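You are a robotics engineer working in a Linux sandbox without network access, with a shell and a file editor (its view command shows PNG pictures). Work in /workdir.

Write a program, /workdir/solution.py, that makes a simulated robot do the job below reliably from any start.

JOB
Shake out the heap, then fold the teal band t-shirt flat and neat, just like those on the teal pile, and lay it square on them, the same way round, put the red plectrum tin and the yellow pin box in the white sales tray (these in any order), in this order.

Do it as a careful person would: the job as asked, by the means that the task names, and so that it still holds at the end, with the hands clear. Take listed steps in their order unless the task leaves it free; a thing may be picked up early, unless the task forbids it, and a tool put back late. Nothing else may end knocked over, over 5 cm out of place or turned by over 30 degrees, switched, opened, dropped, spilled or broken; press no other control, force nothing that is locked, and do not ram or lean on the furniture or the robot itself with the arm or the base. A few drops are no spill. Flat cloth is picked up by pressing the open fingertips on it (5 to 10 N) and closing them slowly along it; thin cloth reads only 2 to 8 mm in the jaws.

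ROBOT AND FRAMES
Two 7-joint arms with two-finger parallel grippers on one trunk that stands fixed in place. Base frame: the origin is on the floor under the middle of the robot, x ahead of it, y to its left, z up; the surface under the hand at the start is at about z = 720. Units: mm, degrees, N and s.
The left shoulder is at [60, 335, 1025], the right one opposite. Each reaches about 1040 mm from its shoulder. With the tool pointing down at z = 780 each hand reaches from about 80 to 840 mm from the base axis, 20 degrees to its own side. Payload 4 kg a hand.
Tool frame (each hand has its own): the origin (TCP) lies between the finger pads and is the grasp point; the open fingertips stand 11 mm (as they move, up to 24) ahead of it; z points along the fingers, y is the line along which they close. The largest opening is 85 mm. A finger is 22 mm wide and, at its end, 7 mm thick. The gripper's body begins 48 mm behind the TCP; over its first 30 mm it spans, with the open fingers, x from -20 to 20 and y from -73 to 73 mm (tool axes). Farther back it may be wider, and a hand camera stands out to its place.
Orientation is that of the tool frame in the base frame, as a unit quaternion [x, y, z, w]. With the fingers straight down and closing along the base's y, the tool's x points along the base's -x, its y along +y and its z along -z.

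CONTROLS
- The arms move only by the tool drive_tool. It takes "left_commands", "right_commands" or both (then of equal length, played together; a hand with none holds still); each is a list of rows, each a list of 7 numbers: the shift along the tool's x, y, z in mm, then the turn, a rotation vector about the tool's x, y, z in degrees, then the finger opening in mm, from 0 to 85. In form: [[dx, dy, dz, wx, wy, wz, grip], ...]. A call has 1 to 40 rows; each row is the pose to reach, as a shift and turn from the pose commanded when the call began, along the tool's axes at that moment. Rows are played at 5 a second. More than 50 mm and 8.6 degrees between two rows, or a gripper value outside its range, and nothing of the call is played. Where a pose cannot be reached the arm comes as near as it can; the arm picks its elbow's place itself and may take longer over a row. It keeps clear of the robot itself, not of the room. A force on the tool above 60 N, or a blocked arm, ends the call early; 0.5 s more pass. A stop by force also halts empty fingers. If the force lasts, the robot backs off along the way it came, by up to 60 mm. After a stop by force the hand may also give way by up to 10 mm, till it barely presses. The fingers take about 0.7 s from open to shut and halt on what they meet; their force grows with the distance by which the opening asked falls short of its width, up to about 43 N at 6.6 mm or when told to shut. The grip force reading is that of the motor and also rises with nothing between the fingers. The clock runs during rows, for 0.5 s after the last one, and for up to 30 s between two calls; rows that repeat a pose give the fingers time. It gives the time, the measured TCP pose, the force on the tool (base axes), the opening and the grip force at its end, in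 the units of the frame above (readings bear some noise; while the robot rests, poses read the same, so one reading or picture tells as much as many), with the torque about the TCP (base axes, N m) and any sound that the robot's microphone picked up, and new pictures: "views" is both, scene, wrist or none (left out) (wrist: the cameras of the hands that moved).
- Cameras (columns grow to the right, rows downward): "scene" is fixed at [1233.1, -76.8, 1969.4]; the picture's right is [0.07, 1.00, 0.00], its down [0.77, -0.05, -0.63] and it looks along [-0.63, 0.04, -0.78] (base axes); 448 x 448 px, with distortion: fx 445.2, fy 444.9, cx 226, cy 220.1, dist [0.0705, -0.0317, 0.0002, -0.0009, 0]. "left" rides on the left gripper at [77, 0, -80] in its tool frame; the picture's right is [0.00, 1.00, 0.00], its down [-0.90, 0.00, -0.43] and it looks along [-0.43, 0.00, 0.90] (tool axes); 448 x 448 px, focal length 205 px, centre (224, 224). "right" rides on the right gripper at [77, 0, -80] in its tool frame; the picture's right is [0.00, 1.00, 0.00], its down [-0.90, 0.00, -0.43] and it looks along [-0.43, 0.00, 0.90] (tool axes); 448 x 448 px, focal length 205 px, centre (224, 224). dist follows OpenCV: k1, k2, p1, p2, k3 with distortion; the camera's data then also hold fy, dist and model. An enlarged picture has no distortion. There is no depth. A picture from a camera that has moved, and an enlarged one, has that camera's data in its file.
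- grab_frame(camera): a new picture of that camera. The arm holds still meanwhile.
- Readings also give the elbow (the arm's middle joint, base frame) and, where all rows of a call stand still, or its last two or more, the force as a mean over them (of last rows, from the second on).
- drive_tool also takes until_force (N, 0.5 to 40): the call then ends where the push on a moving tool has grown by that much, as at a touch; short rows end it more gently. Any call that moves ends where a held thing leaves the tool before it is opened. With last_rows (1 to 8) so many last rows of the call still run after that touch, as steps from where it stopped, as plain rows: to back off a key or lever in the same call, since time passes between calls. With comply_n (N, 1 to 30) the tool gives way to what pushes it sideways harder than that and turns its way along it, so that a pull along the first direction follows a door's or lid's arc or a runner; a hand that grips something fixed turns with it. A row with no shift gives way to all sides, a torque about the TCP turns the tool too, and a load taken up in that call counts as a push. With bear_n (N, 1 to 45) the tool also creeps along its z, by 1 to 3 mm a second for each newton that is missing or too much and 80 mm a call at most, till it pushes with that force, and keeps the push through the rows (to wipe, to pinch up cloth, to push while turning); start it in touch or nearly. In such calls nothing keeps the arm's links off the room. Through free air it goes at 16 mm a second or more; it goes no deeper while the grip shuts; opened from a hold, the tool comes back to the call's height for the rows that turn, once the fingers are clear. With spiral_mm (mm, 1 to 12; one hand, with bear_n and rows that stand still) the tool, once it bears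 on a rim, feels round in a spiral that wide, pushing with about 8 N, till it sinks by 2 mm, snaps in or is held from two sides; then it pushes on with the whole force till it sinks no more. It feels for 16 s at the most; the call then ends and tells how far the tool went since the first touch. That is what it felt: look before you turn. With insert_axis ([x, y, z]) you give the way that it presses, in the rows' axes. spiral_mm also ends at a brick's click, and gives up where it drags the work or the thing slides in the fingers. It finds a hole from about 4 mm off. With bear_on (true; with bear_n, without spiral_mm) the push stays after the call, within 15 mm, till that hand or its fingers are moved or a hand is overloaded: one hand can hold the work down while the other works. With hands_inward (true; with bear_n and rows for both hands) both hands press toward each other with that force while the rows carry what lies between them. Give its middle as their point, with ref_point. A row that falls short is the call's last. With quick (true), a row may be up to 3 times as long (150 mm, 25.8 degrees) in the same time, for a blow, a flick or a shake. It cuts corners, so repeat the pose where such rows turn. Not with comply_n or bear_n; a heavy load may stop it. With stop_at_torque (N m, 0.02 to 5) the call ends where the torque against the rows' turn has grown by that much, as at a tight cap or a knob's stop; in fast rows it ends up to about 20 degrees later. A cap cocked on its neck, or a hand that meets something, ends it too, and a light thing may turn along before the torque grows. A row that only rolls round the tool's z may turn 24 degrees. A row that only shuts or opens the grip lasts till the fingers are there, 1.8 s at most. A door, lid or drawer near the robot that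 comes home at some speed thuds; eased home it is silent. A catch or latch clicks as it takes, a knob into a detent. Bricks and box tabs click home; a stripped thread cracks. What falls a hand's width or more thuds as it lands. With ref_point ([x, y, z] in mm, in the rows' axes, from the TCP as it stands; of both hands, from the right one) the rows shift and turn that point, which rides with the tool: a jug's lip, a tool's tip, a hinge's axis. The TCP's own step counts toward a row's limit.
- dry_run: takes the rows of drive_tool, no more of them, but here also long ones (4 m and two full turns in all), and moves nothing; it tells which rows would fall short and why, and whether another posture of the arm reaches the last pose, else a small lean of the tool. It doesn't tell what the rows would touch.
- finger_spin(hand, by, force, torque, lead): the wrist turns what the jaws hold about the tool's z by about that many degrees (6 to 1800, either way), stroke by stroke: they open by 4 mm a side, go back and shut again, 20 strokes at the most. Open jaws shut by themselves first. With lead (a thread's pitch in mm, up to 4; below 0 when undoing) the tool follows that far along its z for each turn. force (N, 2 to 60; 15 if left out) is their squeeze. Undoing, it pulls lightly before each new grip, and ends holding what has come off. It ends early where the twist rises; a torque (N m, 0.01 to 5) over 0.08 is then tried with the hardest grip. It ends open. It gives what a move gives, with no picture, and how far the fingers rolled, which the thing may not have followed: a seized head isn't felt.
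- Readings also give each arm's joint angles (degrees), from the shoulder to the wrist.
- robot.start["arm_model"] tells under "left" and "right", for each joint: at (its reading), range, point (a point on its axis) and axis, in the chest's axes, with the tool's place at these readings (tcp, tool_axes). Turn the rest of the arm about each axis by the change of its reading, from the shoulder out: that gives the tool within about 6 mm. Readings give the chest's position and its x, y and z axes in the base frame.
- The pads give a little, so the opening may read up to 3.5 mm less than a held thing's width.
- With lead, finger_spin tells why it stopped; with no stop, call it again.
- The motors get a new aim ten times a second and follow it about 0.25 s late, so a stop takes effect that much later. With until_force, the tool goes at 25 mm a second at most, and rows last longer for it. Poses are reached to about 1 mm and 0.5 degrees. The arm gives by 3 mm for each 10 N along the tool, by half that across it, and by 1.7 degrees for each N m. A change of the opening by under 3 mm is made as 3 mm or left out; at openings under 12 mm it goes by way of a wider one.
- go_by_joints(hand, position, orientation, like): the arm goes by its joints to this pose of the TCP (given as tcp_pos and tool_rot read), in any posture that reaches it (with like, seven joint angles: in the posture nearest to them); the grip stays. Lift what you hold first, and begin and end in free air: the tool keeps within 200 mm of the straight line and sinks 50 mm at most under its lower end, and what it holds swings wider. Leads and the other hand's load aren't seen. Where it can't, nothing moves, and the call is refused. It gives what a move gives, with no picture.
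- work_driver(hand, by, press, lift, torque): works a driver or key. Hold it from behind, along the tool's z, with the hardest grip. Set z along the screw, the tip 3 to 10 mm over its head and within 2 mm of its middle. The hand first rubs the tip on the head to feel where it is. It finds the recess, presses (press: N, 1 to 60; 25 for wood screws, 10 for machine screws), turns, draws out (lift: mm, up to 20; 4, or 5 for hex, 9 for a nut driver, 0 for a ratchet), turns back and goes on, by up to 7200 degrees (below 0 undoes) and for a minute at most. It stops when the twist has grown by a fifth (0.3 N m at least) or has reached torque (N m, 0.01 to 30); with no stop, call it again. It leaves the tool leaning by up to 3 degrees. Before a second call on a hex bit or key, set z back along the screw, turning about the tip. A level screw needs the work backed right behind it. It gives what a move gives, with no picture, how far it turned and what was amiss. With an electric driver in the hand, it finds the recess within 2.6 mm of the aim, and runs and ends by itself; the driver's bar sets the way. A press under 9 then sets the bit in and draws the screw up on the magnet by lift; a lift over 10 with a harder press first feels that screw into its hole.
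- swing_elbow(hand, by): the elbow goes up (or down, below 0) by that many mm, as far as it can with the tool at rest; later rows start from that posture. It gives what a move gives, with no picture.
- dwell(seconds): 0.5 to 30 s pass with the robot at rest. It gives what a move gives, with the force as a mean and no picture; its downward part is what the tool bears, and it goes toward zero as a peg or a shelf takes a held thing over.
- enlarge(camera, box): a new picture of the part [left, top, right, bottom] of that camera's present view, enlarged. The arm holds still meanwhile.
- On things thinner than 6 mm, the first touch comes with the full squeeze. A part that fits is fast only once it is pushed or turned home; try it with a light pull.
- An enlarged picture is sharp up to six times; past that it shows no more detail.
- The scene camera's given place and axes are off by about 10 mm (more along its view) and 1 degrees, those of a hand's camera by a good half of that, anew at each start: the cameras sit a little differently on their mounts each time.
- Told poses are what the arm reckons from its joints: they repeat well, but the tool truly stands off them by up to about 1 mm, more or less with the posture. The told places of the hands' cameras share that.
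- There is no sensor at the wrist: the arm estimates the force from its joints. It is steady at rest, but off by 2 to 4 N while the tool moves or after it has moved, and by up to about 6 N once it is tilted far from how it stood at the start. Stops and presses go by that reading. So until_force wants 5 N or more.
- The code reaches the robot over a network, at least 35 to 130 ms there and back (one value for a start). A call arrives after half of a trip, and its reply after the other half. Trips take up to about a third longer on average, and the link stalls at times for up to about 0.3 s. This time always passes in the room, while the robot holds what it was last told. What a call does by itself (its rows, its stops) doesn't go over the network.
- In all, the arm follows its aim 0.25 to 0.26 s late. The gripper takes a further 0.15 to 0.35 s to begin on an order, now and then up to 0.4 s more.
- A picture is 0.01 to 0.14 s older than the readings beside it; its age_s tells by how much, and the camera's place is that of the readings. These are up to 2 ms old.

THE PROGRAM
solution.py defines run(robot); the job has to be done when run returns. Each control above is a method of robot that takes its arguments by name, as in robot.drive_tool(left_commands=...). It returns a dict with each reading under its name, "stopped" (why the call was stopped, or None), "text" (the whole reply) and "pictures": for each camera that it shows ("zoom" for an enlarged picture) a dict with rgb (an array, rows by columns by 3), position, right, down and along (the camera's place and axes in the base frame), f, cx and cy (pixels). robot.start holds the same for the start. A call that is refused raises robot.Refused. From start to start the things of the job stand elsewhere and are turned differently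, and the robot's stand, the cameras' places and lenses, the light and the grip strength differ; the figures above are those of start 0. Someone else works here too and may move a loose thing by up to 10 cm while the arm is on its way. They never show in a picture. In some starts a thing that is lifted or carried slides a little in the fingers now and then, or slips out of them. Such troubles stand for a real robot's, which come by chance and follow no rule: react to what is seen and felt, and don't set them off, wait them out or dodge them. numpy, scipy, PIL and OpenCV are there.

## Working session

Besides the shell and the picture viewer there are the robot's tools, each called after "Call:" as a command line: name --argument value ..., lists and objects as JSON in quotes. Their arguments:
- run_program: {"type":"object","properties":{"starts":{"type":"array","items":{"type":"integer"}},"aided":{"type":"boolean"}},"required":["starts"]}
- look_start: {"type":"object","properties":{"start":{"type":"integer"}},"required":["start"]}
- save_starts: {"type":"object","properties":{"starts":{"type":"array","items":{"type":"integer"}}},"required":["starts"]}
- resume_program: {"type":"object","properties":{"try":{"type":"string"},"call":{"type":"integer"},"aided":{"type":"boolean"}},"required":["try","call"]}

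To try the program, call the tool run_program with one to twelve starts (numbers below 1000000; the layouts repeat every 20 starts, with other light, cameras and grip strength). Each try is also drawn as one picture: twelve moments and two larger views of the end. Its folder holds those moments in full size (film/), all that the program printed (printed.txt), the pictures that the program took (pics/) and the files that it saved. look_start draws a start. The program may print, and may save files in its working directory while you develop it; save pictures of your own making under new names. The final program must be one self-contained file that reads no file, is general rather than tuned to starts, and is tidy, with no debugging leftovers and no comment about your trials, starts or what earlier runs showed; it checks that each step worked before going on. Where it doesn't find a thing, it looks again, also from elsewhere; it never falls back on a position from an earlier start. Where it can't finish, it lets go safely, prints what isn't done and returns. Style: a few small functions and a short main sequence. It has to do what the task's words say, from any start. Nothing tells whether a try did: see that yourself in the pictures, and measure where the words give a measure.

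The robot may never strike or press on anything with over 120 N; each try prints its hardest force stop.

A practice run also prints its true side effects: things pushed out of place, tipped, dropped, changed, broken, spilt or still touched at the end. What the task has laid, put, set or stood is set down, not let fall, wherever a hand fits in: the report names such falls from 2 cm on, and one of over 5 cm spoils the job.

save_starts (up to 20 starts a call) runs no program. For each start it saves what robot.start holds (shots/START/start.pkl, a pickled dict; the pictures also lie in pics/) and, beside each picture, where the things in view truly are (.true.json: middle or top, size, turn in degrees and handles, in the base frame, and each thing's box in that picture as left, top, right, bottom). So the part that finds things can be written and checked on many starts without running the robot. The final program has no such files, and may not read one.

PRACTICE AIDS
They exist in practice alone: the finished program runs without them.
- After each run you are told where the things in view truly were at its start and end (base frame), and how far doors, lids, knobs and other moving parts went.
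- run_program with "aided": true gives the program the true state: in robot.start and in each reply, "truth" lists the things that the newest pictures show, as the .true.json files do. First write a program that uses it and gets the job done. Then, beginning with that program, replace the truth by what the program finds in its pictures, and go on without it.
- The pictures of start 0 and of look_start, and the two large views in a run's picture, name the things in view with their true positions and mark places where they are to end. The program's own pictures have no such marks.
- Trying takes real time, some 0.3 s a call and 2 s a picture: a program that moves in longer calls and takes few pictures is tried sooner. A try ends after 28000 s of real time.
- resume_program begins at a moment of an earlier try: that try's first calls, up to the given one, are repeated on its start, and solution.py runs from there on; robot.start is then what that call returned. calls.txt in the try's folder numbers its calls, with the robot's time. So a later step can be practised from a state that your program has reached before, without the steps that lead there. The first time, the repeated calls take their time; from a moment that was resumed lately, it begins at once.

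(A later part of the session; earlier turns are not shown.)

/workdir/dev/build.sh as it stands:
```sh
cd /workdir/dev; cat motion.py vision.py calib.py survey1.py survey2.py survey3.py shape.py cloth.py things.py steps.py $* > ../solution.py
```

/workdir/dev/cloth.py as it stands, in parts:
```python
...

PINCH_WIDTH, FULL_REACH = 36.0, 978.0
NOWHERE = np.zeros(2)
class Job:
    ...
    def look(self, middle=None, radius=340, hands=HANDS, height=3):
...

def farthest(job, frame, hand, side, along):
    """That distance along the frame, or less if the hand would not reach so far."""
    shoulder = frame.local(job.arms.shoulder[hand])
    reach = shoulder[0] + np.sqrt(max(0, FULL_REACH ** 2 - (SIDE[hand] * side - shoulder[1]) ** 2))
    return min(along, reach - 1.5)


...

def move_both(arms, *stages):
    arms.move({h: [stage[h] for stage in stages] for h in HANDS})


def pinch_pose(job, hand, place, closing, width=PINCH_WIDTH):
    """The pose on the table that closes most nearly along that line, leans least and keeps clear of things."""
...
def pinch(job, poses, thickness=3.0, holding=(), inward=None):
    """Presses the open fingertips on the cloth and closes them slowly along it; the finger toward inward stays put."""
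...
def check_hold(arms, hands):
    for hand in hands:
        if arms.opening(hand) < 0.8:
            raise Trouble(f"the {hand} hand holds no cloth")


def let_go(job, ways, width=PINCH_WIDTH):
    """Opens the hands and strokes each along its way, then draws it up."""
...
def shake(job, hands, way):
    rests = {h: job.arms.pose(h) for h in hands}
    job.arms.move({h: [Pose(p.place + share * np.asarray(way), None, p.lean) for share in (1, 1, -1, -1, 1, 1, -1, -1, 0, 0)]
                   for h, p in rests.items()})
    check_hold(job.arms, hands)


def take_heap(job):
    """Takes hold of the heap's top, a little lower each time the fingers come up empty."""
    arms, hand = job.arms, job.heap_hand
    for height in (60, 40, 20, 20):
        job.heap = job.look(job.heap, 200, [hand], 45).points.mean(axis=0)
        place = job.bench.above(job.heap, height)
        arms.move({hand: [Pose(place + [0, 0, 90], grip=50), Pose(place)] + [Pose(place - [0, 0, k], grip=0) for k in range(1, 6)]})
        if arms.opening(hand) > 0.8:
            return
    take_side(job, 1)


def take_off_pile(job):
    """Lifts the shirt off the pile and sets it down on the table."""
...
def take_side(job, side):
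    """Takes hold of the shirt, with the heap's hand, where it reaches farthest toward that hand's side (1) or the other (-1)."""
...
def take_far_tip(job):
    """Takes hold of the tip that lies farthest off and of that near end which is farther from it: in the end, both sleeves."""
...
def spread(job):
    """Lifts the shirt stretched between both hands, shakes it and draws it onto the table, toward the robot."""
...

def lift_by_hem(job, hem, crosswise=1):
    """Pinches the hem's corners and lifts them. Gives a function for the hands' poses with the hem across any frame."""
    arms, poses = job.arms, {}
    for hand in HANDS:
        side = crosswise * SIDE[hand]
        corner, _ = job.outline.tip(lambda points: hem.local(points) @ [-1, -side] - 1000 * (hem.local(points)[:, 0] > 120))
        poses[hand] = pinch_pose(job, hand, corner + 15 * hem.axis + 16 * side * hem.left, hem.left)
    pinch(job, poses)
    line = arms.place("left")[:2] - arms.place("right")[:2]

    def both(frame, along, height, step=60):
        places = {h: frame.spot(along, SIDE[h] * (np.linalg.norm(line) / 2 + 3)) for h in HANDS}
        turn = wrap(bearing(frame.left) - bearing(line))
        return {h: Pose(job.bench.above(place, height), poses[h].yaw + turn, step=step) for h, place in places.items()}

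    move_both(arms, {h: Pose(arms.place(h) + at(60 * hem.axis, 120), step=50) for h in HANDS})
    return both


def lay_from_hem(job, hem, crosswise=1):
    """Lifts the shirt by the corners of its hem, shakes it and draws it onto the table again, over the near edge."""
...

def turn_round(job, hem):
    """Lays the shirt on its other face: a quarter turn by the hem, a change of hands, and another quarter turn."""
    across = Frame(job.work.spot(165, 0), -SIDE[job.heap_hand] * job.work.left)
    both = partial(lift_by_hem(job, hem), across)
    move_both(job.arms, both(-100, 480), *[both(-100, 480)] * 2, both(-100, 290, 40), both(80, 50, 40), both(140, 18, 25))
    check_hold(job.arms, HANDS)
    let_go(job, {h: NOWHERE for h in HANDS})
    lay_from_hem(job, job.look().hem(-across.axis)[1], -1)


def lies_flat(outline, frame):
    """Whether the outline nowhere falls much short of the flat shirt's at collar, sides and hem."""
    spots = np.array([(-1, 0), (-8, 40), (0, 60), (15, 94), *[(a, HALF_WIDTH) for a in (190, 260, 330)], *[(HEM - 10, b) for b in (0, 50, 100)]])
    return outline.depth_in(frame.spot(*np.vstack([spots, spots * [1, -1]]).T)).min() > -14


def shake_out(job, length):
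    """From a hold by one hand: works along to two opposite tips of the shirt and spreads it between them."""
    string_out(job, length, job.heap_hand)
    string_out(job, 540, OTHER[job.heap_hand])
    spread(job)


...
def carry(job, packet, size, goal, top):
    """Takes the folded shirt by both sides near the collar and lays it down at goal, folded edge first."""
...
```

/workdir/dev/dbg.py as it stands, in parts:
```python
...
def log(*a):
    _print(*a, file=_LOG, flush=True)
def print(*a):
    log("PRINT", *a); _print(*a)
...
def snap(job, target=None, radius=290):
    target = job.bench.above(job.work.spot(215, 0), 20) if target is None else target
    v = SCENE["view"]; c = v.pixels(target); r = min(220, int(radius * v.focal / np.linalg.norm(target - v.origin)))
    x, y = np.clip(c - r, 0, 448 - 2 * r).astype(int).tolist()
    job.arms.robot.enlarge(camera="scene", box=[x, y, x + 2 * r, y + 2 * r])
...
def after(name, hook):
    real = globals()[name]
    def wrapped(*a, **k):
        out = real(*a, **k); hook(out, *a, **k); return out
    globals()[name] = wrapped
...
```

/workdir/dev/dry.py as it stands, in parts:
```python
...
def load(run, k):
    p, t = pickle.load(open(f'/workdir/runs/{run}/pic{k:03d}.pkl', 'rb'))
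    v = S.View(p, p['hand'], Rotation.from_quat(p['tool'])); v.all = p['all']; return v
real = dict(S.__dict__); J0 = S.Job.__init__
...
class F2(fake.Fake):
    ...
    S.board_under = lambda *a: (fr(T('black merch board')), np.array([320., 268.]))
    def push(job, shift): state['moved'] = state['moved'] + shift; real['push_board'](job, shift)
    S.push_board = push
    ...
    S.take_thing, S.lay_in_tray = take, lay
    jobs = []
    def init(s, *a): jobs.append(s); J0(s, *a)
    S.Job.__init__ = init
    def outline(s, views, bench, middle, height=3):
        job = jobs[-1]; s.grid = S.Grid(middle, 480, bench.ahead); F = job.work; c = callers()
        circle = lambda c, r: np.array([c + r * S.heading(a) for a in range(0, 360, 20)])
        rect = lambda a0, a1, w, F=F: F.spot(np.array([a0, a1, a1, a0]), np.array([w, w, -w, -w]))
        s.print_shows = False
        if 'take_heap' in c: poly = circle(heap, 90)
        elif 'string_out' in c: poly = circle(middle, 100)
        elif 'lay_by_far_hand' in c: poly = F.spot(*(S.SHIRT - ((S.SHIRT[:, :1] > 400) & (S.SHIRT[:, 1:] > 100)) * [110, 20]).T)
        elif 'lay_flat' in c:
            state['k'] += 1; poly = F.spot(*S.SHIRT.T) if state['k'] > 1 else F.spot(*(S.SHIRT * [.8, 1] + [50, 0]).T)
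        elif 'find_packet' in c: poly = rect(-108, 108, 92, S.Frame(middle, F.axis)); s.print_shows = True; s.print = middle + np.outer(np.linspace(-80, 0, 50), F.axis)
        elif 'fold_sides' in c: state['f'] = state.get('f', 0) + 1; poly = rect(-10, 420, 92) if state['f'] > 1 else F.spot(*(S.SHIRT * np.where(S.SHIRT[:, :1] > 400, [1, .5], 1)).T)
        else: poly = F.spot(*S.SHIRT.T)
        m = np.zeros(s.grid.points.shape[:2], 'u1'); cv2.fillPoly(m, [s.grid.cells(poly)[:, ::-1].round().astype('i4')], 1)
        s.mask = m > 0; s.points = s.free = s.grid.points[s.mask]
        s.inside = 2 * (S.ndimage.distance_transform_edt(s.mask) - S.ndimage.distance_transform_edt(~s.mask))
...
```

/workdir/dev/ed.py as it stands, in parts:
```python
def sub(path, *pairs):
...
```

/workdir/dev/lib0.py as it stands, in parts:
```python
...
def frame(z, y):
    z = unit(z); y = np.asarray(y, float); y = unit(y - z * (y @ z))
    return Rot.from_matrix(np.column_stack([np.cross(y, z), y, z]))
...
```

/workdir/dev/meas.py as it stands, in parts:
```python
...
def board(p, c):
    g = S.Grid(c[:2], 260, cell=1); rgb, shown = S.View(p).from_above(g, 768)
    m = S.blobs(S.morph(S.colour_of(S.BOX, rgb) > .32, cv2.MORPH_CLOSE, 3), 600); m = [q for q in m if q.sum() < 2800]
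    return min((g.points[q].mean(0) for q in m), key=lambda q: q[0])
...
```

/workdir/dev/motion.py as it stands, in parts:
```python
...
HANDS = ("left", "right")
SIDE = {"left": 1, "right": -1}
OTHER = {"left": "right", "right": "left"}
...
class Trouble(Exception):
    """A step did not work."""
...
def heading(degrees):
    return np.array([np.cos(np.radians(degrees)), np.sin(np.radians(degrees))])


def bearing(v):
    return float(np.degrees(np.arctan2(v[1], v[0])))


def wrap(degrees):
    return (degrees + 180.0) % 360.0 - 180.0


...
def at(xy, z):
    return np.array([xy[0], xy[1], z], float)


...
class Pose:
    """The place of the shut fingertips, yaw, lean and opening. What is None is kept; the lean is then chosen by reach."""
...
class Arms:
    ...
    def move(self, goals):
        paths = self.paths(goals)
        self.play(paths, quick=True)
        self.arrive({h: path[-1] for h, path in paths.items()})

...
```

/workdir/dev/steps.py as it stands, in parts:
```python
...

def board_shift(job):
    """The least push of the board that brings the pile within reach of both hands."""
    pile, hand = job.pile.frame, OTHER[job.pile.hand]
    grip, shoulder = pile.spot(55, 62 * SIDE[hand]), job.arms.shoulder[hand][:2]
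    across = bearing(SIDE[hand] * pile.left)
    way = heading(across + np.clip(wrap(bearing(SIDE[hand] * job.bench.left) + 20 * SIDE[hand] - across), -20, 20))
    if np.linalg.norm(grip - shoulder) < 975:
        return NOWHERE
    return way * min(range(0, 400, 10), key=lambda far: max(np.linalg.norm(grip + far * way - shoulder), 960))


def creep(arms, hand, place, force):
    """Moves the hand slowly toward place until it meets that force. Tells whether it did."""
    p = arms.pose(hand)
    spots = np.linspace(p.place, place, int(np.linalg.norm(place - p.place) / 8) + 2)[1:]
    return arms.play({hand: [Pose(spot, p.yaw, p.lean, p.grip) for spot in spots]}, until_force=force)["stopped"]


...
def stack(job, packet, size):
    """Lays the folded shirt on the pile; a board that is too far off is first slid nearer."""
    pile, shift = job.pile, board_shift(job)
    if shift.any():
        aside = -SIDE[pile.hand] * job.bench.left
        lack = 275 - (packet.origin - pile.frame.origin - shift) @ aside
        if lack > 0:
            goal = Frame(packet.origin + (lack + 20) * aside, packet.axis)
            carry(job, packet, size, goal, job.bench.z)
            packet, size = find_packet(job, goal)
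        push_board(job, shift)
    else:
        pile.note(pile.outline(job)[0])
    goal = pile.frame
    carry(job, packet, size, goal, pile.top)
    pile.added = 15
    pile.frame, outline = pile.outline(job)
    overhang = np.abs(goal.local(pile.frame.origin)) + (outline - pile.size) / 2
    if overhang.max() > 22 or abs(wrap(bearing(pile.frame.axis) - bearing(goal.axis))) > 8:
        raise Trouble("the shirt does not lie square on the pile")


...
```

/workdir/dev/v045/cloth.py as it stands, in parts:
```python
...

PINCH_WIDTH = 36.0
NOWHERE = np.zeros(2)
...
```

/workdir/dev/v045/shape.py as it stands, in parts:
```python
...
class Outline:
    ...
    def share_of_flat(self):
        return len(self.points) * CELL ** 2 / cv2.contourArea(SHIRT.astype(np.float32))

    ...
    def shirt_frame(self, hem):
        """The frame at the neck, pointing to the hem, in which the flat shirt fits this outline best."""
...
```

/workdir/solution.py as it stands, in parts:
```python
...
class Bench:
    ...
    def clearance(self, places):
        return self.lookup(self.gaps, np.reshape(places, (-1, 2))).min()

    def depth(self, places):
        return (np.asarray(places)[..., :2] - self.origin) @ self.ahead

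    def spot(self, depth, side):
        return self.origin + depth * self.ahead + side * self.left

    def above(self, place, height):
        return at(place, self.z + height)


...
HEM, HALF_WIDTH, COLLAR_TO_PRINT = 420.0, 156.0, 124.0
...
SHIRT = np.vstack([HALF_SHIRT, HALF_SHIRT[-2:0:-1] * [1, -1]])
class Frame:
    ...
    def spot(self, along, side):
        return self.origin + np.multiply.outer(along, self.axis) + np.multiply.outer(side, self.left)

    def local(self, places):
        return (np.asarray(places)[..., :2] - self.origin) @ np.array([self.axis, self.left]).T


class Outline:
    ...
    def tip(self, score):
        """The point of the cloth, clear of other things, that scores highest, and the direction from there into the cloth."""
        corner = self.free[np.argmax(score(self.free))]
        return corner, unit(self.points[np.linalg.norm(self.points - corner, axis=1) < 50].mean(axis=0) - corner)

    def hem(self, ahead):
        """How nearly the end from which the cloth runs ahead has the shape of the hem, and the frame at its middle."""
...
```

```bash
cd /workdir && diff dev/v045/motion.py dev/motion.py; diff dev/v045/steps.py dev/steps.py; for f in calib shape survey1 survey2 survey3 things vision; do diff dev/v045/$f.py dev/$f.py; done; sed -n '/^def lay_from_hem/,/^def lies_flat/p' dev/v045/cloth.py; cat dev/ed.py
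```

```text
1a2
> from functools import partial
43c43
<     return way * min(range(0, 260, 10), key=lambda far: max(np.linalg.norm(grip + far * way - shoulder), 960))
---
>     return way * min(range(0, 400, 10), key=lambda far: max(np.linalg.norm(grip + far * way - shoulder), 960))
89c89,90
<         lack = 275 - SIDE[pile.hand] * packet.local(pile.frame.origin + shift)[1]
---
>         aside = -SIDE[pile.hand] * job.bench.left
>         lack = 275 - (packet.origin - pile.frame.origin - shift) @ aside
91c92
<             goal = Frame(packet.spot(0, -SIDE[pile.hand] * (lack + 20)), packet.axis)
---
>             goal = Frame(packet.origin + (lack + 20) * aside, packet.axis)
def lay_from_hem(job, hem):
    """Lifts the shirt by the corners of its hem, shakes it and draws it onto the table again, over the near edge."""
    arms, bench, work, poses = job.arms, job.bench, job.work, {}
    for hand in HANDS:
        corner, _ = job.outline.tip(lambda points: hem.local(points) @ [-1, -SIDE[hand]] - 1000 * (hem.local(points)[:, 0] > 120))
        poses[hand] = pinch_pose(job, hand, corner + 15 * hem.axis + 16 * SIDE[hand] * hem.left, hem.left)
    pinch(job, poses)
    line = arms.place("left")[:2] - arms.place("right")[:2]
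    half, turn = np.linalg.norm(line) / 2 + 3, wrap(bearing(work.left) - bearing(line))
    edge = -bench.depth(work.origin)
    near, far = max(edge - 60, 265 - work.origin @ work.axis), min(farthest(job, work, h, half, HEM - 12) for h in HANDS)
    low = 240 if near < edge - 20 else 400

    def both(along, height, step=60):
        return {h: Pose(bench.above(work.spot(along, SIDE[h] * half), height), poses[h].yaw + turn, step=step) for h in HANDS}

    move_both(arms, {h: Pose(arms.place(h) + at(60 * hem.axis, 120), step=50) for h in HANDS}, both(120, 480))
    shake(job, HANDS, [0, 0, 30])
    move_both(arms, both(near, 480, 40), *[both(near, 480)] * 2, both(near, low, 50), both(near + 180, 0.55 * low, 40),
              both(far - 60, 50, 40), both(far, 18, 25))
    check_hold(arms, HANDS)
    let_go(job, {h: NOWHERE for h in HANDS})


def lies_flat(outline, frame):
def sub(path, *pairs):
    path = '/workdir/dev/' + path; s=open(path).read()
    for a,b in pairs:
        if isinstance(a,tuple):
            i=s.index(a[0]); j=s.index(a[1],i) if a[1] else len(s); s=s[:i]+b+s[j:]
        else:
            assert a in s,a; s=s.replace(a,b)
    open(path,'w').write(s)
```

Call:
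save_starts --starts '[16,36,56,76,96]'

```text
shots/16: start.pkl, pics/000_scene.true.json, pics/000_right.true.json, pics/000_left.true.json
shots/36: start.pkl, pics/000_scene.true.json, pics/000_right.true.json, pics/000_left.true.json
shots/56: start.pkl, pics/000_scene.true.json, pics/000_right.true.json, pics/000_left.true.json
shots/76: start.pkl, pics/000_scene.true.json, pics/000_right.true.json, pics/000_left.true.json
shots/96: start.pkl, pics/000_scene.true.json, pics/000_right.true.json, pics/000_left.true.json
```

```bash
cd /workdir && cp dev/v045/motion.py dev/motion.py && python - <<'E'
import sys; sys.path.insert(0,'dev')
from ed import sub
sub('cloth.py',
("PINCH_WIDTH, FULL_REACH = 36.0, 978.0", "PINCH_WIDTH = 36.0"),
(("def farthest(job", "def move_both"), '''def farthest(job, frame, hand, side, along, reach=978):
    """That distance along the frame, or less if the hand would not reach so far."""
    a, b = frame.local(job.arms.shoulder[hand])
    return min(along, a + np.sqrt(max(0, reach ** 2 - (SIDE[hand] * side - b) ** 2)) - 1.5)


def nearest(job, frame, side, along, gap=215):
    """That distance along the frame, or more if a hand, that far to either side, would come too near a shoulder."""
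    shoulders = frame.local([job.arms.shoulder[h] for h in HANDS])
    return max(along, *(a + np.sqrt(max(0, gap ** 2 - (abs(b) - side) ** 2)) for a, b in shoulders))


'''),
(("def lift_by_hem", "def lies_flat"), '''def lay_from_hem(job, hem):
    """Lifts the shirt by the corners of its hem, shakes it and draws it onto the table again, over the near edge."""
    arms, bench, work, poses = job.arms, job.bench, job.work, {}
    for hand in HANDS:
        corner, _ = job.outline.tip(lambda points: hem.local(points) @ [-1, -SIDE[hand]] - 1000 * (hem.local(points)[:, 0] > 120))
        poses[hand] = pinch_pose(job, hand, corner + 15 * hem.axis + 16 * SIDE[hand] * hem.left, hem.left)
    pinch(job, poses)
    line = arms.place("left")[:2] - arms.place("right")[:2]
    half, turn = np.linalg.norm(line) / 2 + 3, wrap(bearing(work.left) - bearing(line))
    edge = -bench.depth(work.origin)
    reach, last = (1010, 45) if job.far_hand else (978, 18)
    near = nearest(job, work, half, max(edge - 60, 265 - work.origin @ work.axis), 170)
    far = min(farthest(job, work, h, half, HEM - 12, reach) for h in HANDS)
    low = 240 if near < edge - 20 and not job.far_hand else 400

    def both(along, height, step=60):
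        return {h: Pose(bench.above(work.spot(along, SIDE[h] * half), height), poses[h].yaw + turn, step=step) for h in HANDS}

    move_both(arms, {h: Pose(arms.place(h) + at(60 * hem.axis, 120), step=50) for h in HANDS}, both(120, 480))
    shake(job, HANDS, [0, 0, 30])
    move_both(arms, both(near, 480, 40), *[both(near, 480)] * 2, both(near, low, 50), both(near + 180, 0.55 * low, 40),
              both(far - 60, last + 32, 40), both(far, last, 25))
    check_hold(arms, HANDS)
    let_go(job, {h: 30 * SIDE[h] * work.left if job.far_hand else NOWHERE for h in HANDS})
    if job.far_hand:
        draw_on(job)


def draw_on(job):
    """Draws the shirt the rest of the way onto the table, with the far hand at the middle of the hem."""
    arms, hand, work = job.arms, job.far_hand, job.work
    place = job.look().edge(work.spot(200, 0), work.axis) - 14 * work.axis
    pinch(job, {hand: pinch_pose(job, hand, place, work.axis)}, 6, inward={hand: -work.axis})
    arms.move({hand: [Pose(arms.place(hand) + [0, 0, 12]), Pose(job.bench.above(work.spot(HEM - 25, 0), 12), step=15)]})
    check_hold(arms, [hand])
    let_go(job, {hand: 30 * work.axis}, 24)


'''),
('''            turn_round(job, hem)
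            laid = 1
''','''            take_side(job, 1)
            shake_out(job, 540)
            laid = spreads = 0
'''))
sub('steps.py',
(("def board_shift", "def creep"), '''def board_shift(job):
    """The least push of the board that brings the pile within reach of both hands and leaves it on the table."""
    pile, hand = job.pile.frame, OTHER[job.pile.hand]
    grip, shoulder = pile.spot(55, 62 * SIDE[hand]), job.arms.shoulder[hand][:2]
    if np.linalg.norm(grip - shoulder) < 975:
        return NOWHERE
    across = bearing(SIDE[hand] * pile.left)
    for inward in (20, 15, 10, 5, 0):
        way = heading(across + np.clip(wrap(bearing(SIDE[hand] * job.bench.left) + inward * SIDE[hand] - across), -20, 20))
        shift = way * min(range(0, 460, 10), key=lambda far: max(np.linalg.norm(grip + far * way - shoulder), 960))
        if job.bench.depth(job.pile.board.origin + shift) > job.pile.board_size[0] / 2:
            break
    return shift


'''),
('''            carry(job, packet, size, goal, job.bench.z)
''','''            while job.bench.clearance(goal.origin) < 160 and job.bench.depth(goal.origin) > 135:
                goal.origin = goal.origin - 5 * job.bench.ahead
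            carry(job, packet, size, goal, job.bench.z)
'''))
s=open('dev/dry.py').read()
s=s.replace("elif 'lay_by_far_hand' in c: poly = F.spot(*(S.SHIRT - ((S.SHIRT[:, :1] > 400) & (S.SHIRT[:, 1:] > 100)) * [110, 20]).T)","elif 'draw_on' in c: poly = F.spot(*(S.SHIRT - [55, 0]).T)")
s=s.replace("(S.SHIRT * [.8, 1] + [50, 0])","(S.SHIRT * [.8, 1] + [-30 if job.far_hand else 50, 0])")
s=s.replace("def push(job, shift): state","def push(job, shift): print('   push', shift.round(), 'depth after', job.bench.depth(job.pile.board.origin + shift).round()); state")
s=s.replace("    jobs = []\n","""    def carry(job, p, sz, g, top): print('   carry', p.origin.round(), g.origin.round(), 'depths', job.bench.depth(p.origin).round(), job.bench.depth(g.origin).round(), 'clear', job.bench.clearance(g.origin).round()); real['carry'](job, p, sz, g, top)
    def near(job, f, side, along, *a):
        r = real['nearest'](job, f, side, along, *a)
        if along > -400 and r > along: print('   nearest binds', round(along), round(r))
        return r
    def draw(job, *a): r = real['draw_nearer'](job, *a); print('   drawn', round(r), 'height', round(job.arms.place('left')[2] - 720)); return r
    S.carry, S.nearest, S.draw_nearer = carry, near, draw
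    jobs = []
""")
open('dev/dry.py','w').write(s)
E
sh dev/build.sh && python dev/dry.py | grep -v "tin\|box\|measures"; cp dev/old/solution_045.py solution.py; python - <<'E'
import pickle
for n in (16,36,56,76,96): print(n, pickle.load(open(f'/workdir/shots/{n}/start.pkl','rb'))['pictures']['scene']['f'], pickle.load(open(f'/workdir/shots/{n}/start.pkl','rb'))['pictures']['left']['f'])
E
```

```text
   drawn 131 height 15
   carry [639. -12.] [ 603. -447.] depths 266.0 208.0 clear -132.0
0 done t 201 work [404. -24.] 0 None depth 30.0 shift [0. 0.]
   drawn 170 height 15
   push [-31. 177.] depth after 212.0
   carry [746.   1.] [ 766. -280.] depths 227.0 250.0 clear 41.0
   push [  31. -177.] depth after 245.0
1 done t 229 work [549.   3.] 0 None depth 30.0 shift [-31. 177.]
   drawn 170 height 15
   push [-27. 137.] depth after 224.0
   carry [692.   9.] [ 717. -340.] depths 228.0 261.0 clear 2.0
   push [  27. -137.] depth after 254.0
2 done t 228 work [494.  13.] 0 None depth 30.0 shift [-27. 137.]
   drawn 133 height 15
   carry [639.  64.] [ 644. -376.] depths 264.0 276.0 clear -123.0
3 done t 201 work [404.  67.] 0 None depth 30.0 shift [0. 0.]
   drawn 170 height 15
   push [-65. 200.] depth after 165.0
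   carry [792.  14.] [ 768. -301.] depths 227.0 203.0 clear 81.0
   push [  65. -200.] depth after 230.0
5 done t 232 work [595.  14.] 0 None depth 30.0 shift [-65. 200.]
   drawn 40 height 15
   carry [642.  89.] [ 539. -390.] depths 357.0 270.0 clear -124.0
7 done t 199 work [315. 100.] 0 None depth 30.0 shift [0. 0.]
   drawn 81 height 15
   push [-50. 141.] depth after 185.0
   carry [ 638. -267.] [ 496. -575.] depths 361.0 222.0 clear 32.0
   push [  50. -141.] depth after 236.0
9 done t 231 work [ 351. -265.] 0 None depth 75.0 shift [-50. 141.]
   drawn 170 height 15
   push [-41. 113.] depth after 172.0
   carry [799.  -9.] [ 780. -323.] depths 227.0 209.0 clear -13.0
   push [  41. -113.] depth after 213.0
13 done t 225 work [601.  -8.] 0 None depth 30.0 shift [-41. 113.]
   drawn 80 height 15
   carry [638. 101.] [ 563. -325.] depths 318.0 242.0 clear -126.0
15 done t 200 work [350. 101.] 0 None depth 30.0 shift [0. 0.]
   nearest binds -105 -62
   drawn 195 height 159
   carry [ 377. -577.] [ 552. -296.] depths 208.0 133.0 clear 164.0
   push [251. 361.] depth after 163.0
   carry [ 552. -296.] [ 392. -553.] depths 133.0 201.0 clear 257.0
   push [-251. -361.] depth after 240.0
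16 done t 270 work [ 220. -504.] 20 right depth 45.0 shift [251. 361.]
   nearest binds -200 -15
   nearest binds -200 -8
[np.float64(312.50705177949015), np.float64(726.2829012746812)] -14.96781548522938 -7.840247345311752
   drawn 71 height 15
   carry [638. 186.] [ 466. -247.] depths 417.0 245.0 clear -128.0
18 done t 202 work [341. 186.] 0 None depth 120.0 shift [0. 0.]
   drawn 170 height 15
   push [-46. 174.] depth after 167.0
   carry [754. -34.] [ 731. -364.] depths 228.0 205.0 clear 58.0
   push [  46. -174.] depth after 214.0
19 done t 230 work [556. -34.] 0 None depth 30.0 shift [-46. 174.]
16 360.7 205.1
36 353.3 205.1
56 335.3 205.1
76 333.6 205.1
96 326.4 205.1
```

```bash
cd /workdir && sed -i 's|> job.pile.board_size\[0\] / 2:|> job.pile.board_size[0] / 2 - 10:|' dev/steps.py && cat > dev/force.py <<'E'


_N = []
def lay_flat(job):
    for k in range(4):
        outline = job.look(); likeness, hem = outline.hem(-job.work.axis); log("share", round(outline.share_of_flat(), 2), "print", outline.print_shows)
        frame = outline.shirt_frame(hem)
        if likeness > 0.95 and lies_flat(outline, frame) or _N: return frame
        if likeness < 0.95 or outline.share_of_flat() < 0.55:
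            take_far_tip(job); spread(job)
        else:
            lay_from_hem(job, hem); _N.append(1)
    raise Trouble("not flat")
_unt = untidiness
def untidiness(*a): _unt(*a); return 0
after("draw_nearer", lambda out, job, *a: (log("drawn", out), snap(job)))
ATTEMPTS = 1
_ft = fill_tray
def fill_tray(job):
    if not job.far_hand: _ft(job)
E
sh dev/build.sh dbg.py force.py
```

```text
(no output)
```

Call:
run_program --starts '[16,36,56,12,13,19]' --aided true

```text
start 16: the program ran to its end; ended at 380 s after 177 calls; force stops 0; side effects: none; picture: runs/048_start16/film.png
truly, at the start (base frame, mm): teal band t-shirt middle [641.0, -167.0, 751.0], its own corners (two of the hem, then the upper outer ends) [[592.0, -214.0, 722.0], [633.0, -171.0, 722.0], [732.0, -217.0, 721.0], [550.0, -148.0, 721.0]], the middle of its top edge [722.0, -106.0, 722.0], 20% lying open; red plectrum tin middle [33.0, -784.0, 758.0], turned -126.0 degrees; tray top [-22.0, -872.0, 752.0], turned -126.0 degrees; yellow pin box middle [75.0, -730.0, 759.0], turned -126.0 degrees; folded teal t-shirt middle [146.0, -918.0, 800.0], turned -126.0 degrees; folded teal t-shirt middle [158.0, -914.0, 779.0], turned -124.0 degrees; white sales tray middle [-22.0, -872.0, 756.0], turned -126.0 degrees; folded teal t-shirt middle [150.0, -916.0, 758.0], turned -127.0 degrees; black merch board middle [110.0, -891.0, 734.0], turned -126.0 degrees
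truly, at the end (base frame, mm): teal band t-shirt middle [94.0, -890.0, 824.0], its own corners (two of the hem, then the upper outer ends) [[141.0, -912.0, 819.0], [90.0, -953.0, 818.0], [17.0, -966.0, 822.0], [158.0, -833.0, 811.0]], the middle of its top edge [176.0, -971.0, 812.0], 30% lying open; red plectrum tin middle [11.0, -748.0, 758.0], turned -125.0 degrees; tray top [-42.0, -818.0, 752.0], turned -130.0 degrees; yellow pin box middle [55.0, -704.0, 759.0], turned -127.0 degrees
truly, parts that move: badge press plunger slides from 0 (shut) to 31 (open) mm: -0 at the start, -0 to -0 on the way, -0 at the end; badge die slide slides from 0 (shut) to 100 (open) mm: 0 at the start, 0 to 0 on the way, 0 at the end; tester test button slides from 0 (shut) to 3 (open) mm: -0 at the start, -0 to -0 on the way, -0 at the end
The folded shirt measures 223 x 201 mm, those on the pile 215 x 186 mm.

start 36: the program ran to its end; ended at 371 s after 174 calls; force stops 0; side effects: none; picture: runs/048_start36/film.png
truly, at the start (base frame, mm): teal band t-shirt middle [641.0, -167.0, 751.0], its own corners (two of the hem, then the upper outer ends) [[592.0, -214.0, 722.0], [633.0, -171.0, 722.0], [732.0, -216.0, 721.0], [551.0, -148.0, 721.0]], the middle of its top edge [722.0, -106.0, 722.0], 20% lying open; red plectrum tin middle [33.0, -784.0, 758.0], turned -126.0 degrees; tray top [-22.0, -872.0, 752.0], turned -126.0 degrees; yellow pin box middle [75.0, -730.0, 759.0], turned -126.0 degrees; folded teal t-shirt middle [146.0, -918.0, 800.0], turned -125.0 degrees; folded teal t-shirt middle [158.0, -914.0, 779.0], turned -124.0 degrees; white sales tray middle [-22.0, -872.0, 756.0], turned -126.0 degrees; folded teal t-shirt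 middle [151.0, -916.0, 758.0], turned -127.0 degrees; black merch board middle [110.0, -891.0, 734.0], turned -126.0 degrees
truly, at the end (base frame, mm): teal band t-shirt middle [82.0, -890.0, 827.0], its own corners (two of the hem, then the upper outer ends) [[76.0, -856.0, 812.0], [79.0, -951.0, 826.0], [16.0, -949.0, 827.0], [146.0, -835.0, 811.0]], the middle of its top edge [176.0, -973.0, 812.0], 28% lying open; red plectrum tin middle [11.0, -755.0, 758.0], turned -126.0 degrees; tray top [-41.0, -826.0, 752.0], turned -129.0 degrees; yellow pin box middle [55.0, -710.0, 759.0], turned -128.0 degrees
truly, parts that move: badge press plunger slides from 0 (shut) to 31 (open) mm: -0 at the start, -0 to -0 on the way, -0 at the end; badge die slide slides from 0 (shut) to 100 (open) mm: 0 at the start, 0 to 0 on the way, 0 at the end; tester test button slides from 0 (shut) to 3 (open) mm: -0 at the start, -0 to -0 on the way, -0 at the end
The folded shirt measures 220 x 182 mm, those on the pile 210 x 182 mm.

start 56: the program ran to its end; ended at 411 s after 174 calls; force stops 0; side effects: none; picture: runs/048_start56/film.png
truly, at the start (base frame, mm): teal band t-shirt middle [641.0, -167.0, 751.0], its own corners (two of the hem, then the upper outer ends) [[592.0, -214.0, 722.0], [633.0, -171.0, 722.0], [732.0, -217.0, 721.0], [550.0, -148.0, 721.0]], the middle of its top edge [722.0, -106.0, 722.0], 20% lying open; red plectrum tin middle [33.0, -784.0, 758.0], turned -126.0 degrees; tray top [-22.0, -872.0, 752.0], turned -126.0 degrees; yellow pin box middle [75.0, -730.0, 759.0], turned -126.0 degrees; blue lead plug middle [648.0, -441.0, 727.0], turned 137.0 degrees; blue lead plug middle [698.0, -490.0, 727.0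], turned -46.0 degrees; red lead plug middle [754.0, -547.0, 727.0], turned -46.0 degrees; red lead plug middle [797.0, -589.0, 727.0], turned 137.0 degrees
truly, at the end (base frame, mm): teal band t-shirt middle [112.0, -896.0, 825.0], its own corners (two of the hem, then the upper outer ends) [[150.0, -924.0, 819.0], [120.0, -939.0, 818.0], [69.0, -993.0, 829.0], [150.0, -822.0, 811.0]], the middle of its top edge [211.0, -958.0, 812.0], 28% lying open; red plectrum tin middle [18.0, -767.0, 758.0], turned -125.0 degrees; tray top [-35.0, -843.0, 752.0], turned -125.0 degrees; yellow pin box middle [55.0, -723.0, 759.0], turned -123.0 degrees
truly, parts that move: badge press plunger slides from 0 (shut) to 31 (open) mm: -0 at the start, -0 to -0 on the way, -0 at the end; badge die slide slides from 0 (shut) to 100 (open) mm: 0 at the start, 0 to 0 on the way, 0 at the end; tester test button slides from 0 (shut) to 3 (open) mm: -0 at the start, -0 to -0 on the way, -0 at the end
The folded shirt measures 224 x 194 mm, those on the pile 214 x 186 mm.

start 12: the program ran to its end; ended at 285 s after 153 calls; force stops 0; side effects: none; picture: runs/048_start12/film.png
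truly, at the start (base frame, mm): teal band t-shirt middle [460.0, 429.0, 751.0], its own corners (two of the hem, then the upper outer ends) [[468.0, 361.0, 722.0], [459.0, 419.0, 721.0], [554.0, 470.0, 721.0], [391.0, 368.0, 721.0]], the middle of its top edge [460.0, 530.0, 722.0], 21% lying open; red plectrum tin middle [430.0, -320.0, 758.0], turned -99.0 degrees; tray top [421.0, -424.0, 752.0], turned -99.0 degrees; yellow pin box middle [443.0, -254.0, 759.0], turned -99.0 degrees; folded teal t-shirt middle [591.0, -389.0, 800.0], turned -99.0 degrees; folded teal t-shirt middle [597.0, -391.0, 779.0], turned -98.0 degrees; folded teal t-shirt middle [590.0, -398.0, 758.0], turned -100.0 degrees; black merch board middle [547.0, -381.0, 734.0], turned -99.0 degrees; white sales tray middle [421.0, -424.0, 756.0], turned -99.0 degrees; blue lead plug middle [620.0, 297.0, 727.0], turned -178.0 degrees
truly, at the end (base frame, mm): teal band t-shirt middle [580.0, -386.0, 824.0], its own corners (two of the hem, then the upper outer ends) [[650.0, -383.0, 827.0], [640.0, -423.0, 818.0], [633.0, -400.0, 824.0], [591.0, -411.0, 824.0]], the middle of its top edge [682.0, -393.0, 812.0], 27% lying open; red plectrum tin middle [417.0, -451.0, 762.0], turned -101.0 degrees; tray top [421.0, -424.0, 752.0], turned -99.0 degrees; yellow pin box middle [424.0, -394.0, 763.0], turned -99.0 degrees; folded teal t-shirt middle [592.0, -389.0, 800.0], turned -99.0 degrees; folded teal t-shirt middle [597.0, -391.0, 779.0], turned -98.0 degrees; white sales tray middle [421.0, -424.0, 756.0], turned -99.0 degrees; folded teal t-shirt middle [591.0, -398.0, 758.0], turned -100.0 degrees; black merch board middle [547.0, -381.0, 734.0], turned -99.0 degrees; blue jack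 lead middle [656.0, 450.0, 724.0]
The folded shirt measures 200 x 196 mm, those on the pile 214 x 186 mm.

start 13: the program ran to its end; ended at 321 s after 174 calls; force stops 0; side effects: none; picture: runs/048_start13/film.png
truly, at the start (base frame, mm): teal band t-shirt middle [682.0, 372.0, 751.0], its own corners (two of the hem, then the upper outer ends) [[692.0, 304.0, 722.0], [681.0, 362.0, 722.0], [776.0, 417.0, 721.0], [614.0, 309.0, 721.0]], the middle of its top edge [679.0, 473.0, 722.0], 20% lying open; red plectrum tin middle [652.0, -436.0, 758.0], turned -75.0 degrees; tray top [686.0, -535.0, 752.0], turned -75.0 degrees; yellow pin box middle [637.0, -370.0, 759.0], turned -75.0 degrees; white sales tray middle [686.0, -535.0, 756.0], turned -75.0 degrees; folded teal t-shirt middle [828.0, -434.0, 800.0], turned -75.0 degrees; black merch board middle [784.0, -444.0, 734.0], turned -75.0 degrees; folded teal t-shirt middle [833.0, -425.0, 779.0], turned -74.0 degrees; folded teal t-shirt middle [829.0, -431.0, 758.0], turned -76.0 degrees
truly, at the end (base frame, mm): teal band t-shirt middle [809.0, -441.0, 825.0], its own corners (two of the hem, then the upper outer ends) [[853.0, -401.0, 819.0], [875.0, -472.0, 822.0], [828.0, -501.0, 833.0], [852.0, -457.0, 826.0]], the middle of its top edge [913.0, -407.0, 812.0], 27% lying open; red plectrum tin middle [689.0, -552.0, 762.0], turned -73.0 degrees; tray top [682.0, -526.0, 752.0], turned -75.0 degrees; yellow pin box middle [673.0, -498.0, 763.0], turned -74.0 degrees; white sales tray middle [682.0, -526.0, 756.0], turned -75.0 degrees
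The folded shirt measures 218 x 188 mm, those on the pile 213 x 187 mm.

start 19: the program ran to its end; ended at 320 s after 174 calls; force stops 0; side effects: none; picture: runs/048_start19/film.png
truly, at the start (base frame, mm): teal band t-shirt middle [623.0, 314.0, 751.0], its own corners (two of the hem, then the upper outer ends) [[628.0, 247.0, 722.0], [621.0, 305.0, 721.0], [719.0, 353.0, 721.0], [551.0, 256.0, 721.0]], the middle of its top edge [627.0, 415.0, 722.0], 21% lying open; red plectrum tin middle [612.0, -505.0, 758.0], turned -86.0 degrees; tray top [625.0, -608.0, 752.0], turned -86.0 degrees; yellow pin box middle [610.0, -437.0, 759.0], turned -86.0 degrees
truly, at the end (base frame, mm): teal band t-shirt middle [757.0, -528.0, 825.0], its own corners (two of the hem, then the upper outer ends) [[819.0, -491.0, 819.0], [819.0, -554.0, 822.0], [783.0, -505.0, 815.0], [751.0, -491.0, 826.0]], the middle of its top edge [864.0, -507.0, 812.0], 27% lying open; red plectrum tin middle [621.0, -634.0, 762.0], turned -84.0 degrees; tray top [618.0, -606.0, 752.0], turned -84.0 degrees; yellow pin box middle [613.0, -577.0, 763.0], turned -84.0 degrees; white sales tray middle [618.0, -606.0, 756.0], turned -84.0 degrees; folded teal t-shirt middle [772.0, -537.0, 800.0], turned -86.0 degrees; folded teal t-shirt middle [779.0, -528.0, 779.0], turned -85.0 degrees
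truly, parts that move: badge die slide slides from 0 (shut) to 100 (open) mm: 0 at the start, 0 to 0 on the way, 0 at the end
The folded shirt measures 216 x 183 mm, those on the pile 213 x 185 mm.
```

```bash
cd /workdir; cp dev/old/solution_045.py solution.py; for s in 16 36 56 12 13 19; do echo == $s; grep -v '^#' runs/048_start$s/log.txt | cut -c1-220; grep '!' runs/048_start$s/log.txt | sed 's/.*o=[0-9.]* q=\[[^]]*\]//' | cut -c1-200 | grep -v "feel_top\|creep\|pinch$" ; done; python dev/show.py 048_start16 5 380 0 'lay_flat|fold|stack'
```

```text
== 16
box [ 140. -913.] -34.8 [203. 171.]
top [ 140. -913.] -34.8 [203. 171.]
box [ 141. -913.] -35.3 [210. 177.]
top [ 141. -913.] -35.3 [210. 177.]
box [ 115. -895.] -35.3 [318. 265.]
table 719.9 [ 226. -439.] -44.8 work [ 229. -499.] pile [ 141. -913.] -35.3 [215. 186.] 807.4 board [ 115. -895.] [318. 265.] shift [251. 361.]
likeness 1.01 [-1.  0.]
share 0.74 print False
flat False [ 215. -495.] -21.7 print False
likeness 1.01 [-1.  0.]
share 0.97 print False
flat True [ 223. -492.] -26.8 print False
pinched [array([391., 129.])]
pinched [array([389., 125.])]
pinched [array([102., 163.])]
pinched [array([ 93., 159.])]
widths [(30, 91, -88), (100, 89, -89), (170, 87, -88), (250, 91, -92), (330, 87, -90), (400, 83, -85)] -1 428
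drawn 223.05980019142135
box [ 370. -566.] -31.3 [223. 201.]
PRINT The folded shirt measures 223 x 201 mm, those on the pile 215 x 186 mm.
untidy 0.88
box [ 554. -304.] -36.3 [217. 196.]
box [ 372. -550.] -29.3 [208. 178.]
top [ 372. -550.] -29.3 [208. 178.]
box [ 368. -552.] -28.3 [218. 202.]
top [ 368. -552.] -28.3 [218. 202.]
box [  98. -899.] -46.8 [219. 200.]
top [  98. -899.] -46.8 [219. 200.]
== 36
box [ 140. -912.] -34.7 [199. 168.]
top [ 140. -912.] -34.7 [199. 168.]
box [ 141. -912.] -35.2 [205. 173.]
top [ 141. -912.] -35.2 [205. 173.]
box [ 115. -894.] -34.7 [310. 261.]
table 719.2 [ 266. -401.] -46.2 work [ 232. -496.] pile [ 141. -912.] -35.2 [210. 182.] 807.4 board [ 115. -894.] [310. 261.] shift [207. 342.]
likeness 1.01 [-1.  0.]
share 0.7 print False
flat False [ 213. -500.] -23.7 print False
likeness 1.01 [-1.  0.]
share 0.93 print False
flat True [ 223. -495.] -25.9 print False
pinched [array([392., 126.])]
pinched [array([391., 117.])]
pinched [array([ 89., 152.])]
pinched [array([ 93., 168.])]
widths [(30, 87, -78), (100, 87, -75), (170, 86, -68), (250, 86, -75), (330, 85, -83), (400, 72, -80)] 0 418
drawn 216.47494705718455
box [ 378. -576.] -33.8 [220. 182.]
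PRINT The folded shirt measures 220 x 182 mm, those on the pile 210 x 182 mm.
untidy 0.86
box [ 532. -326.] -26.3 [211. 188.]
box [ 328. -572.] -26.2 [203. 174.]
top [ 328. -572.] -26.2 [203. 174.]
box [ 317. -574.] -24.2 [223. 183.]
top [ 317. -574.] -24.2 [223. 183.]
box [  98. -894.] -41.7 [222. 185.]
top [  98. -894.] -41.7 [222. 185.]
== 56
box [ 142. -915.] -34.6 [203. 171.]
top [ 142. -915.] -34.6 [203. 171.]
box [ 142. -914.] -34.1 [209. 177.]
top [ 142. -914.] -34.1 [209. 177.]
box [ 114. -894.] -33.1 [313. 267.]
table 719.9 [ 246. -421.] -45.1 work [ 246. -506.] pile [ 142. -914.] -34.1 [214. 186.] 808.1 board [ 114. -894.] [313. 267.] shift [253. 360.]
likeness 1.01 [-1.  0.]
share 0.7 print False
flat False [ 219. -515.] -25.3 print False
likeness 1.01 [-1.  0.]
share 0.99 print False
flat True [ 235. -497.] -26.4 print False
pinched [array([391., 129.])]
pinched [array([391., 125.])]
pinched [array([163., 153.])]
pinched [array([132., 212.])]
widths [(30, 90, -96), (100, 90, -95), (170, 92, -91), (250, 93, -87), (330, 93, -81), (400, 80, -75)] -4 428
drawn 228.06094294925038
box [ 371. -580.] -29.1 [224. 194.]
PRINT The folded shirt measures 224 x 194 mm, those on the pile 214 x 186 mm.
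untidy 0.73
box [ 559. -297.] -30.1 [216. 193.]
box [ 350. -536.] -16.1 [209. 177.]
top [ 350. -536.] -16.1 [209. 177.]
box [ 348. -535.] -17.1 [214. 197.]
top [ 348. -535.] -17.1 [214. 197.]
box [ 119. -903.] -39.1 [216. 195.]
top [ 119. -903.] -39.1 [216. 195.]
== 12
box [ 582. -387.] -7.5 [203. 172.]
top [ 582. -387.] -7.5 [203. 172.]
box [ 584. -387.] -7.5 [209. 177.]
top [ 584. -387.] -7.5 [209. 177.]
box [ 555. -384.] -6.5 [319. 267.]
table 719.8 [322.   8.] 1.0 work [351.  59.] pile [ 584. -387.] -7.5 [214. 186.] 808.5 board [ 555. -384.] [319. 267.] shift [0. 0.]
likeness 1.01 [-1. -0.]
share 0.7 print False
flat False [331.  30.] 2.0 print False
likeness 1.02 [-1. -0.]
share 0.99 print False
flat True [347.  58.] 0.3 print False
pinched [array([390., 130.]), array([391., 127.])]
pinched [array([131., 205.]), array([ 80., 156.])]
widths [(30, 93, -99), (100, 94, -100), (170, 97, -100), (250, 100, -101), (330, 92, -94), (400, 83, -81)] -2 432
drawn 78.41633060722512
box [660.  55.] 3.0 [200. 196.]
PRINT The folded shirt measures 200 x 196 mm, those on the pile 214 x 186 mm.
untidy 0.99
box [ 584. -388.] -7.5 [209. 176.]
top [ 584. -388.] -7.5 [209. 176.]
box [ 584. -385.] -8.5 [208. 201.]
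top [ 584. -385.] -8.5 [208. 201.]
found white sales tray [ 419.3 -424.3] 82
found red plectrum tin [ 427.7 -320.6] 45
found yellow pin box [ 443.1 -253. ] 170
found red plectrum tin [ 428.1 -320.4] 90
found white sales tray [ 419.7 -424.6] 81
found red plectrum tin [ 414.3 -451.3] 90
found yellow pin box [ 442.6 -253.3] 171
found yellow pin box [ 442.7 -253.6] 171
found white sales tray [ 419.5 -424.8] 82
found red plectrum tin [ 414.5 -451.1] 45
found yellow pin box [ 421.6 -394. ] 172
 !stopped in row 4 (right hand): the force on the tool changed by as much as was asked; the commanded pose now lies on the row's line, as far along as the tool got @fill_tray/fill_tray/lay_in_tray/cre
 !stopped in row 4 (right hand): the force on the tool changed by as much as was asked; the commanded pose now lies on the row's line, as far along as the tool got @fill_tray/fill_tray/lay_in_tray/cre
== 13
box [ 818. -433.] 16.4 [202. 173.]
top [ 818. -433.] 16.4 [202. 173.]
box [ 820. -434.] 16.4 [208. 178.]
top [ 820. -434.] 16.4 [208. 178.]
box [ 789. -445.] 15.4 [324. 264.]
table 720.4 [571. -17.] -0.6 work [602.   3.] pile [ 820. -434.] 16.4 [213. 187.] 808.6 board [ 789. -445.] [324. 264.] shift [-40. 113.]
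likeness 1.01 [-1.  0.]
share 0.76 print False
flat False [579. -17.] 3.7 print False
likeness 1.01 [-1.  0.]
share 0.99 print False
flat True [603.   5.] -0.7 print False
pinched [array([386., 125.]), array([384., 123.])]
pinched [array([137., 201.]), array([103., 177.])]
widths [(30, 84, -88), (100, 84, -90), (170, 85, -89), (250, 83, -89), (330, 87, -87), (400, 81, -83)] 6 432
drawn 170
box [865.   8.] -0.5 [218. 188.]
PRINT The folded shirt measures 218 x 188 mm, those on the pile 213 x 187 mm.
untidy 0.58
box [ 791. -340.] 15.9 [207. 177.]
top [ 791. -340.] 15.9 [207. 177.]
box [ 789. -344.] 19.4 [213. 186.]
top [ 789. -344.] 19.4 [213. 186.]
box [ 814. -435.] 18.9 [213. 186.]
top [ 814. -435.] 18.9 [213. 186.]
found white sales tray [ 681.7 -527. ] 106
found red plectrum tin [ 648.5 -434.2] 90
found yellow pin box [ 635.2 -372.4] 16
found red plectrum tin [ 648.5 -433.2] 45
found white sales tray [ 681.4 -528.1] 106
found red plectrum tin [ 688.7 -552. ] 90
found yellow pin box [ 634.5 -368.9] 16
found yellow pin box [ 634.9 -368.7] 16
found white sales tray [ 681.4 -527.7] 106
found red plectrum tin [ 688.7 -552.5] 90
found yellow pin box [ 673.7 -499.2] 16
 !stopped in row 4 (right hand): the force on the tool changed by as much as was asked; the commanded pose now lies on the row's line, as far along as the tool got @fill_tray/fill_tray/lay_in_tray/cre
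== 19
box [ 775. -537.] 3.9 [202. 171.]
top [ 775. -537.] 3.9 [202. 171.]
box [ 776. -538.] 4.9 [208. 176.]
top [ 776. -538.] 4.9 [208. 176.]
box [ 747. -541.] 5.9 [316. 265.]
table 719.9 [ 517. -114.] -0.1 work [547. -34.] pile [ 776. -538.] 4.9 [213. 185.] 807.7 board [ 747. -541.] [316. 265.] shift [-58. 160.]
likeness 1.01 [-1.  0.]
share 0.75 print False
flat False [528. -48.] 4.6 print False
likeness 1.01 [-1.  0.]
share 0.98 print False
flat True [544. -30.] -0.8 print False
pinched [array([392., 118.]), array([394., 121.])]
pinched [array([ 97., 166.]), array([128., 204.])]
widths [(30, 85, -87), (100, 89, -93), (170, 88, -90), (250, 87, -89), (330, 84, -92), (400, 77, -83)] 2 433
drawn 170
box [777. -40.] -1.5 [216. 183.]
PRINT The folded shirt measures 216 x 183 mm, those on the pile 213 x 185 mm.
untidy 0.48
box [ 737. -393.] 7.4 [208. 177.]
top [ 737. -393.] 7.4 [208. 177.]
box [ 739. -385.] 10.9 [213. 188.]
top [ 739. -385.] 10.9 [213. 188.]
box [ 763. -530.] 8.4 [213. 186.]
top [ 763. -530.] 8.4 [213. 186.]
found white sales tray [ 618.1 -608.1] 96
found red plectrum tin [ 601.9 -507.7] 180
found yellow pin box [ 601.6 -443.6] 5
found red plectrum tin [ 602.6 -506.6] 27
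found white sales tray [ 617.2 -608.3] 96
found red plectrum tin [ 621.6 -636.1] 90
found yellow pin box [ 600.6 -442.3] 4
found yellow pin box [ 601. -442.] 4
found white sales tray [ 617.9 -606.7] 96
found red plectrum tin [ 620.6 -636.1] 90
found yellow pin box [ 614.2 -576.7] 7
 !stopped in row 4 (right hand): the force on the tool changed by as much as was asked; the commanded pose now lies on the row's line, as far along as the tool got @fill_tray/fill_tray/take_thing/cree
 !stopped in row 4 (right hand): the force on the tool changed by as much as was asked; the commanded pose now lies on the row's line, as far along as the tool got @fill_tray/fill_tray/lay_in_tray/cre
 !stopped in row 4 (right hand): the force on the tool changed by as much as was asked; the commanded pose now lies on the row's line, as far along as the tool got @fill_tray/fill_tray/lay_in_tray/cre
```

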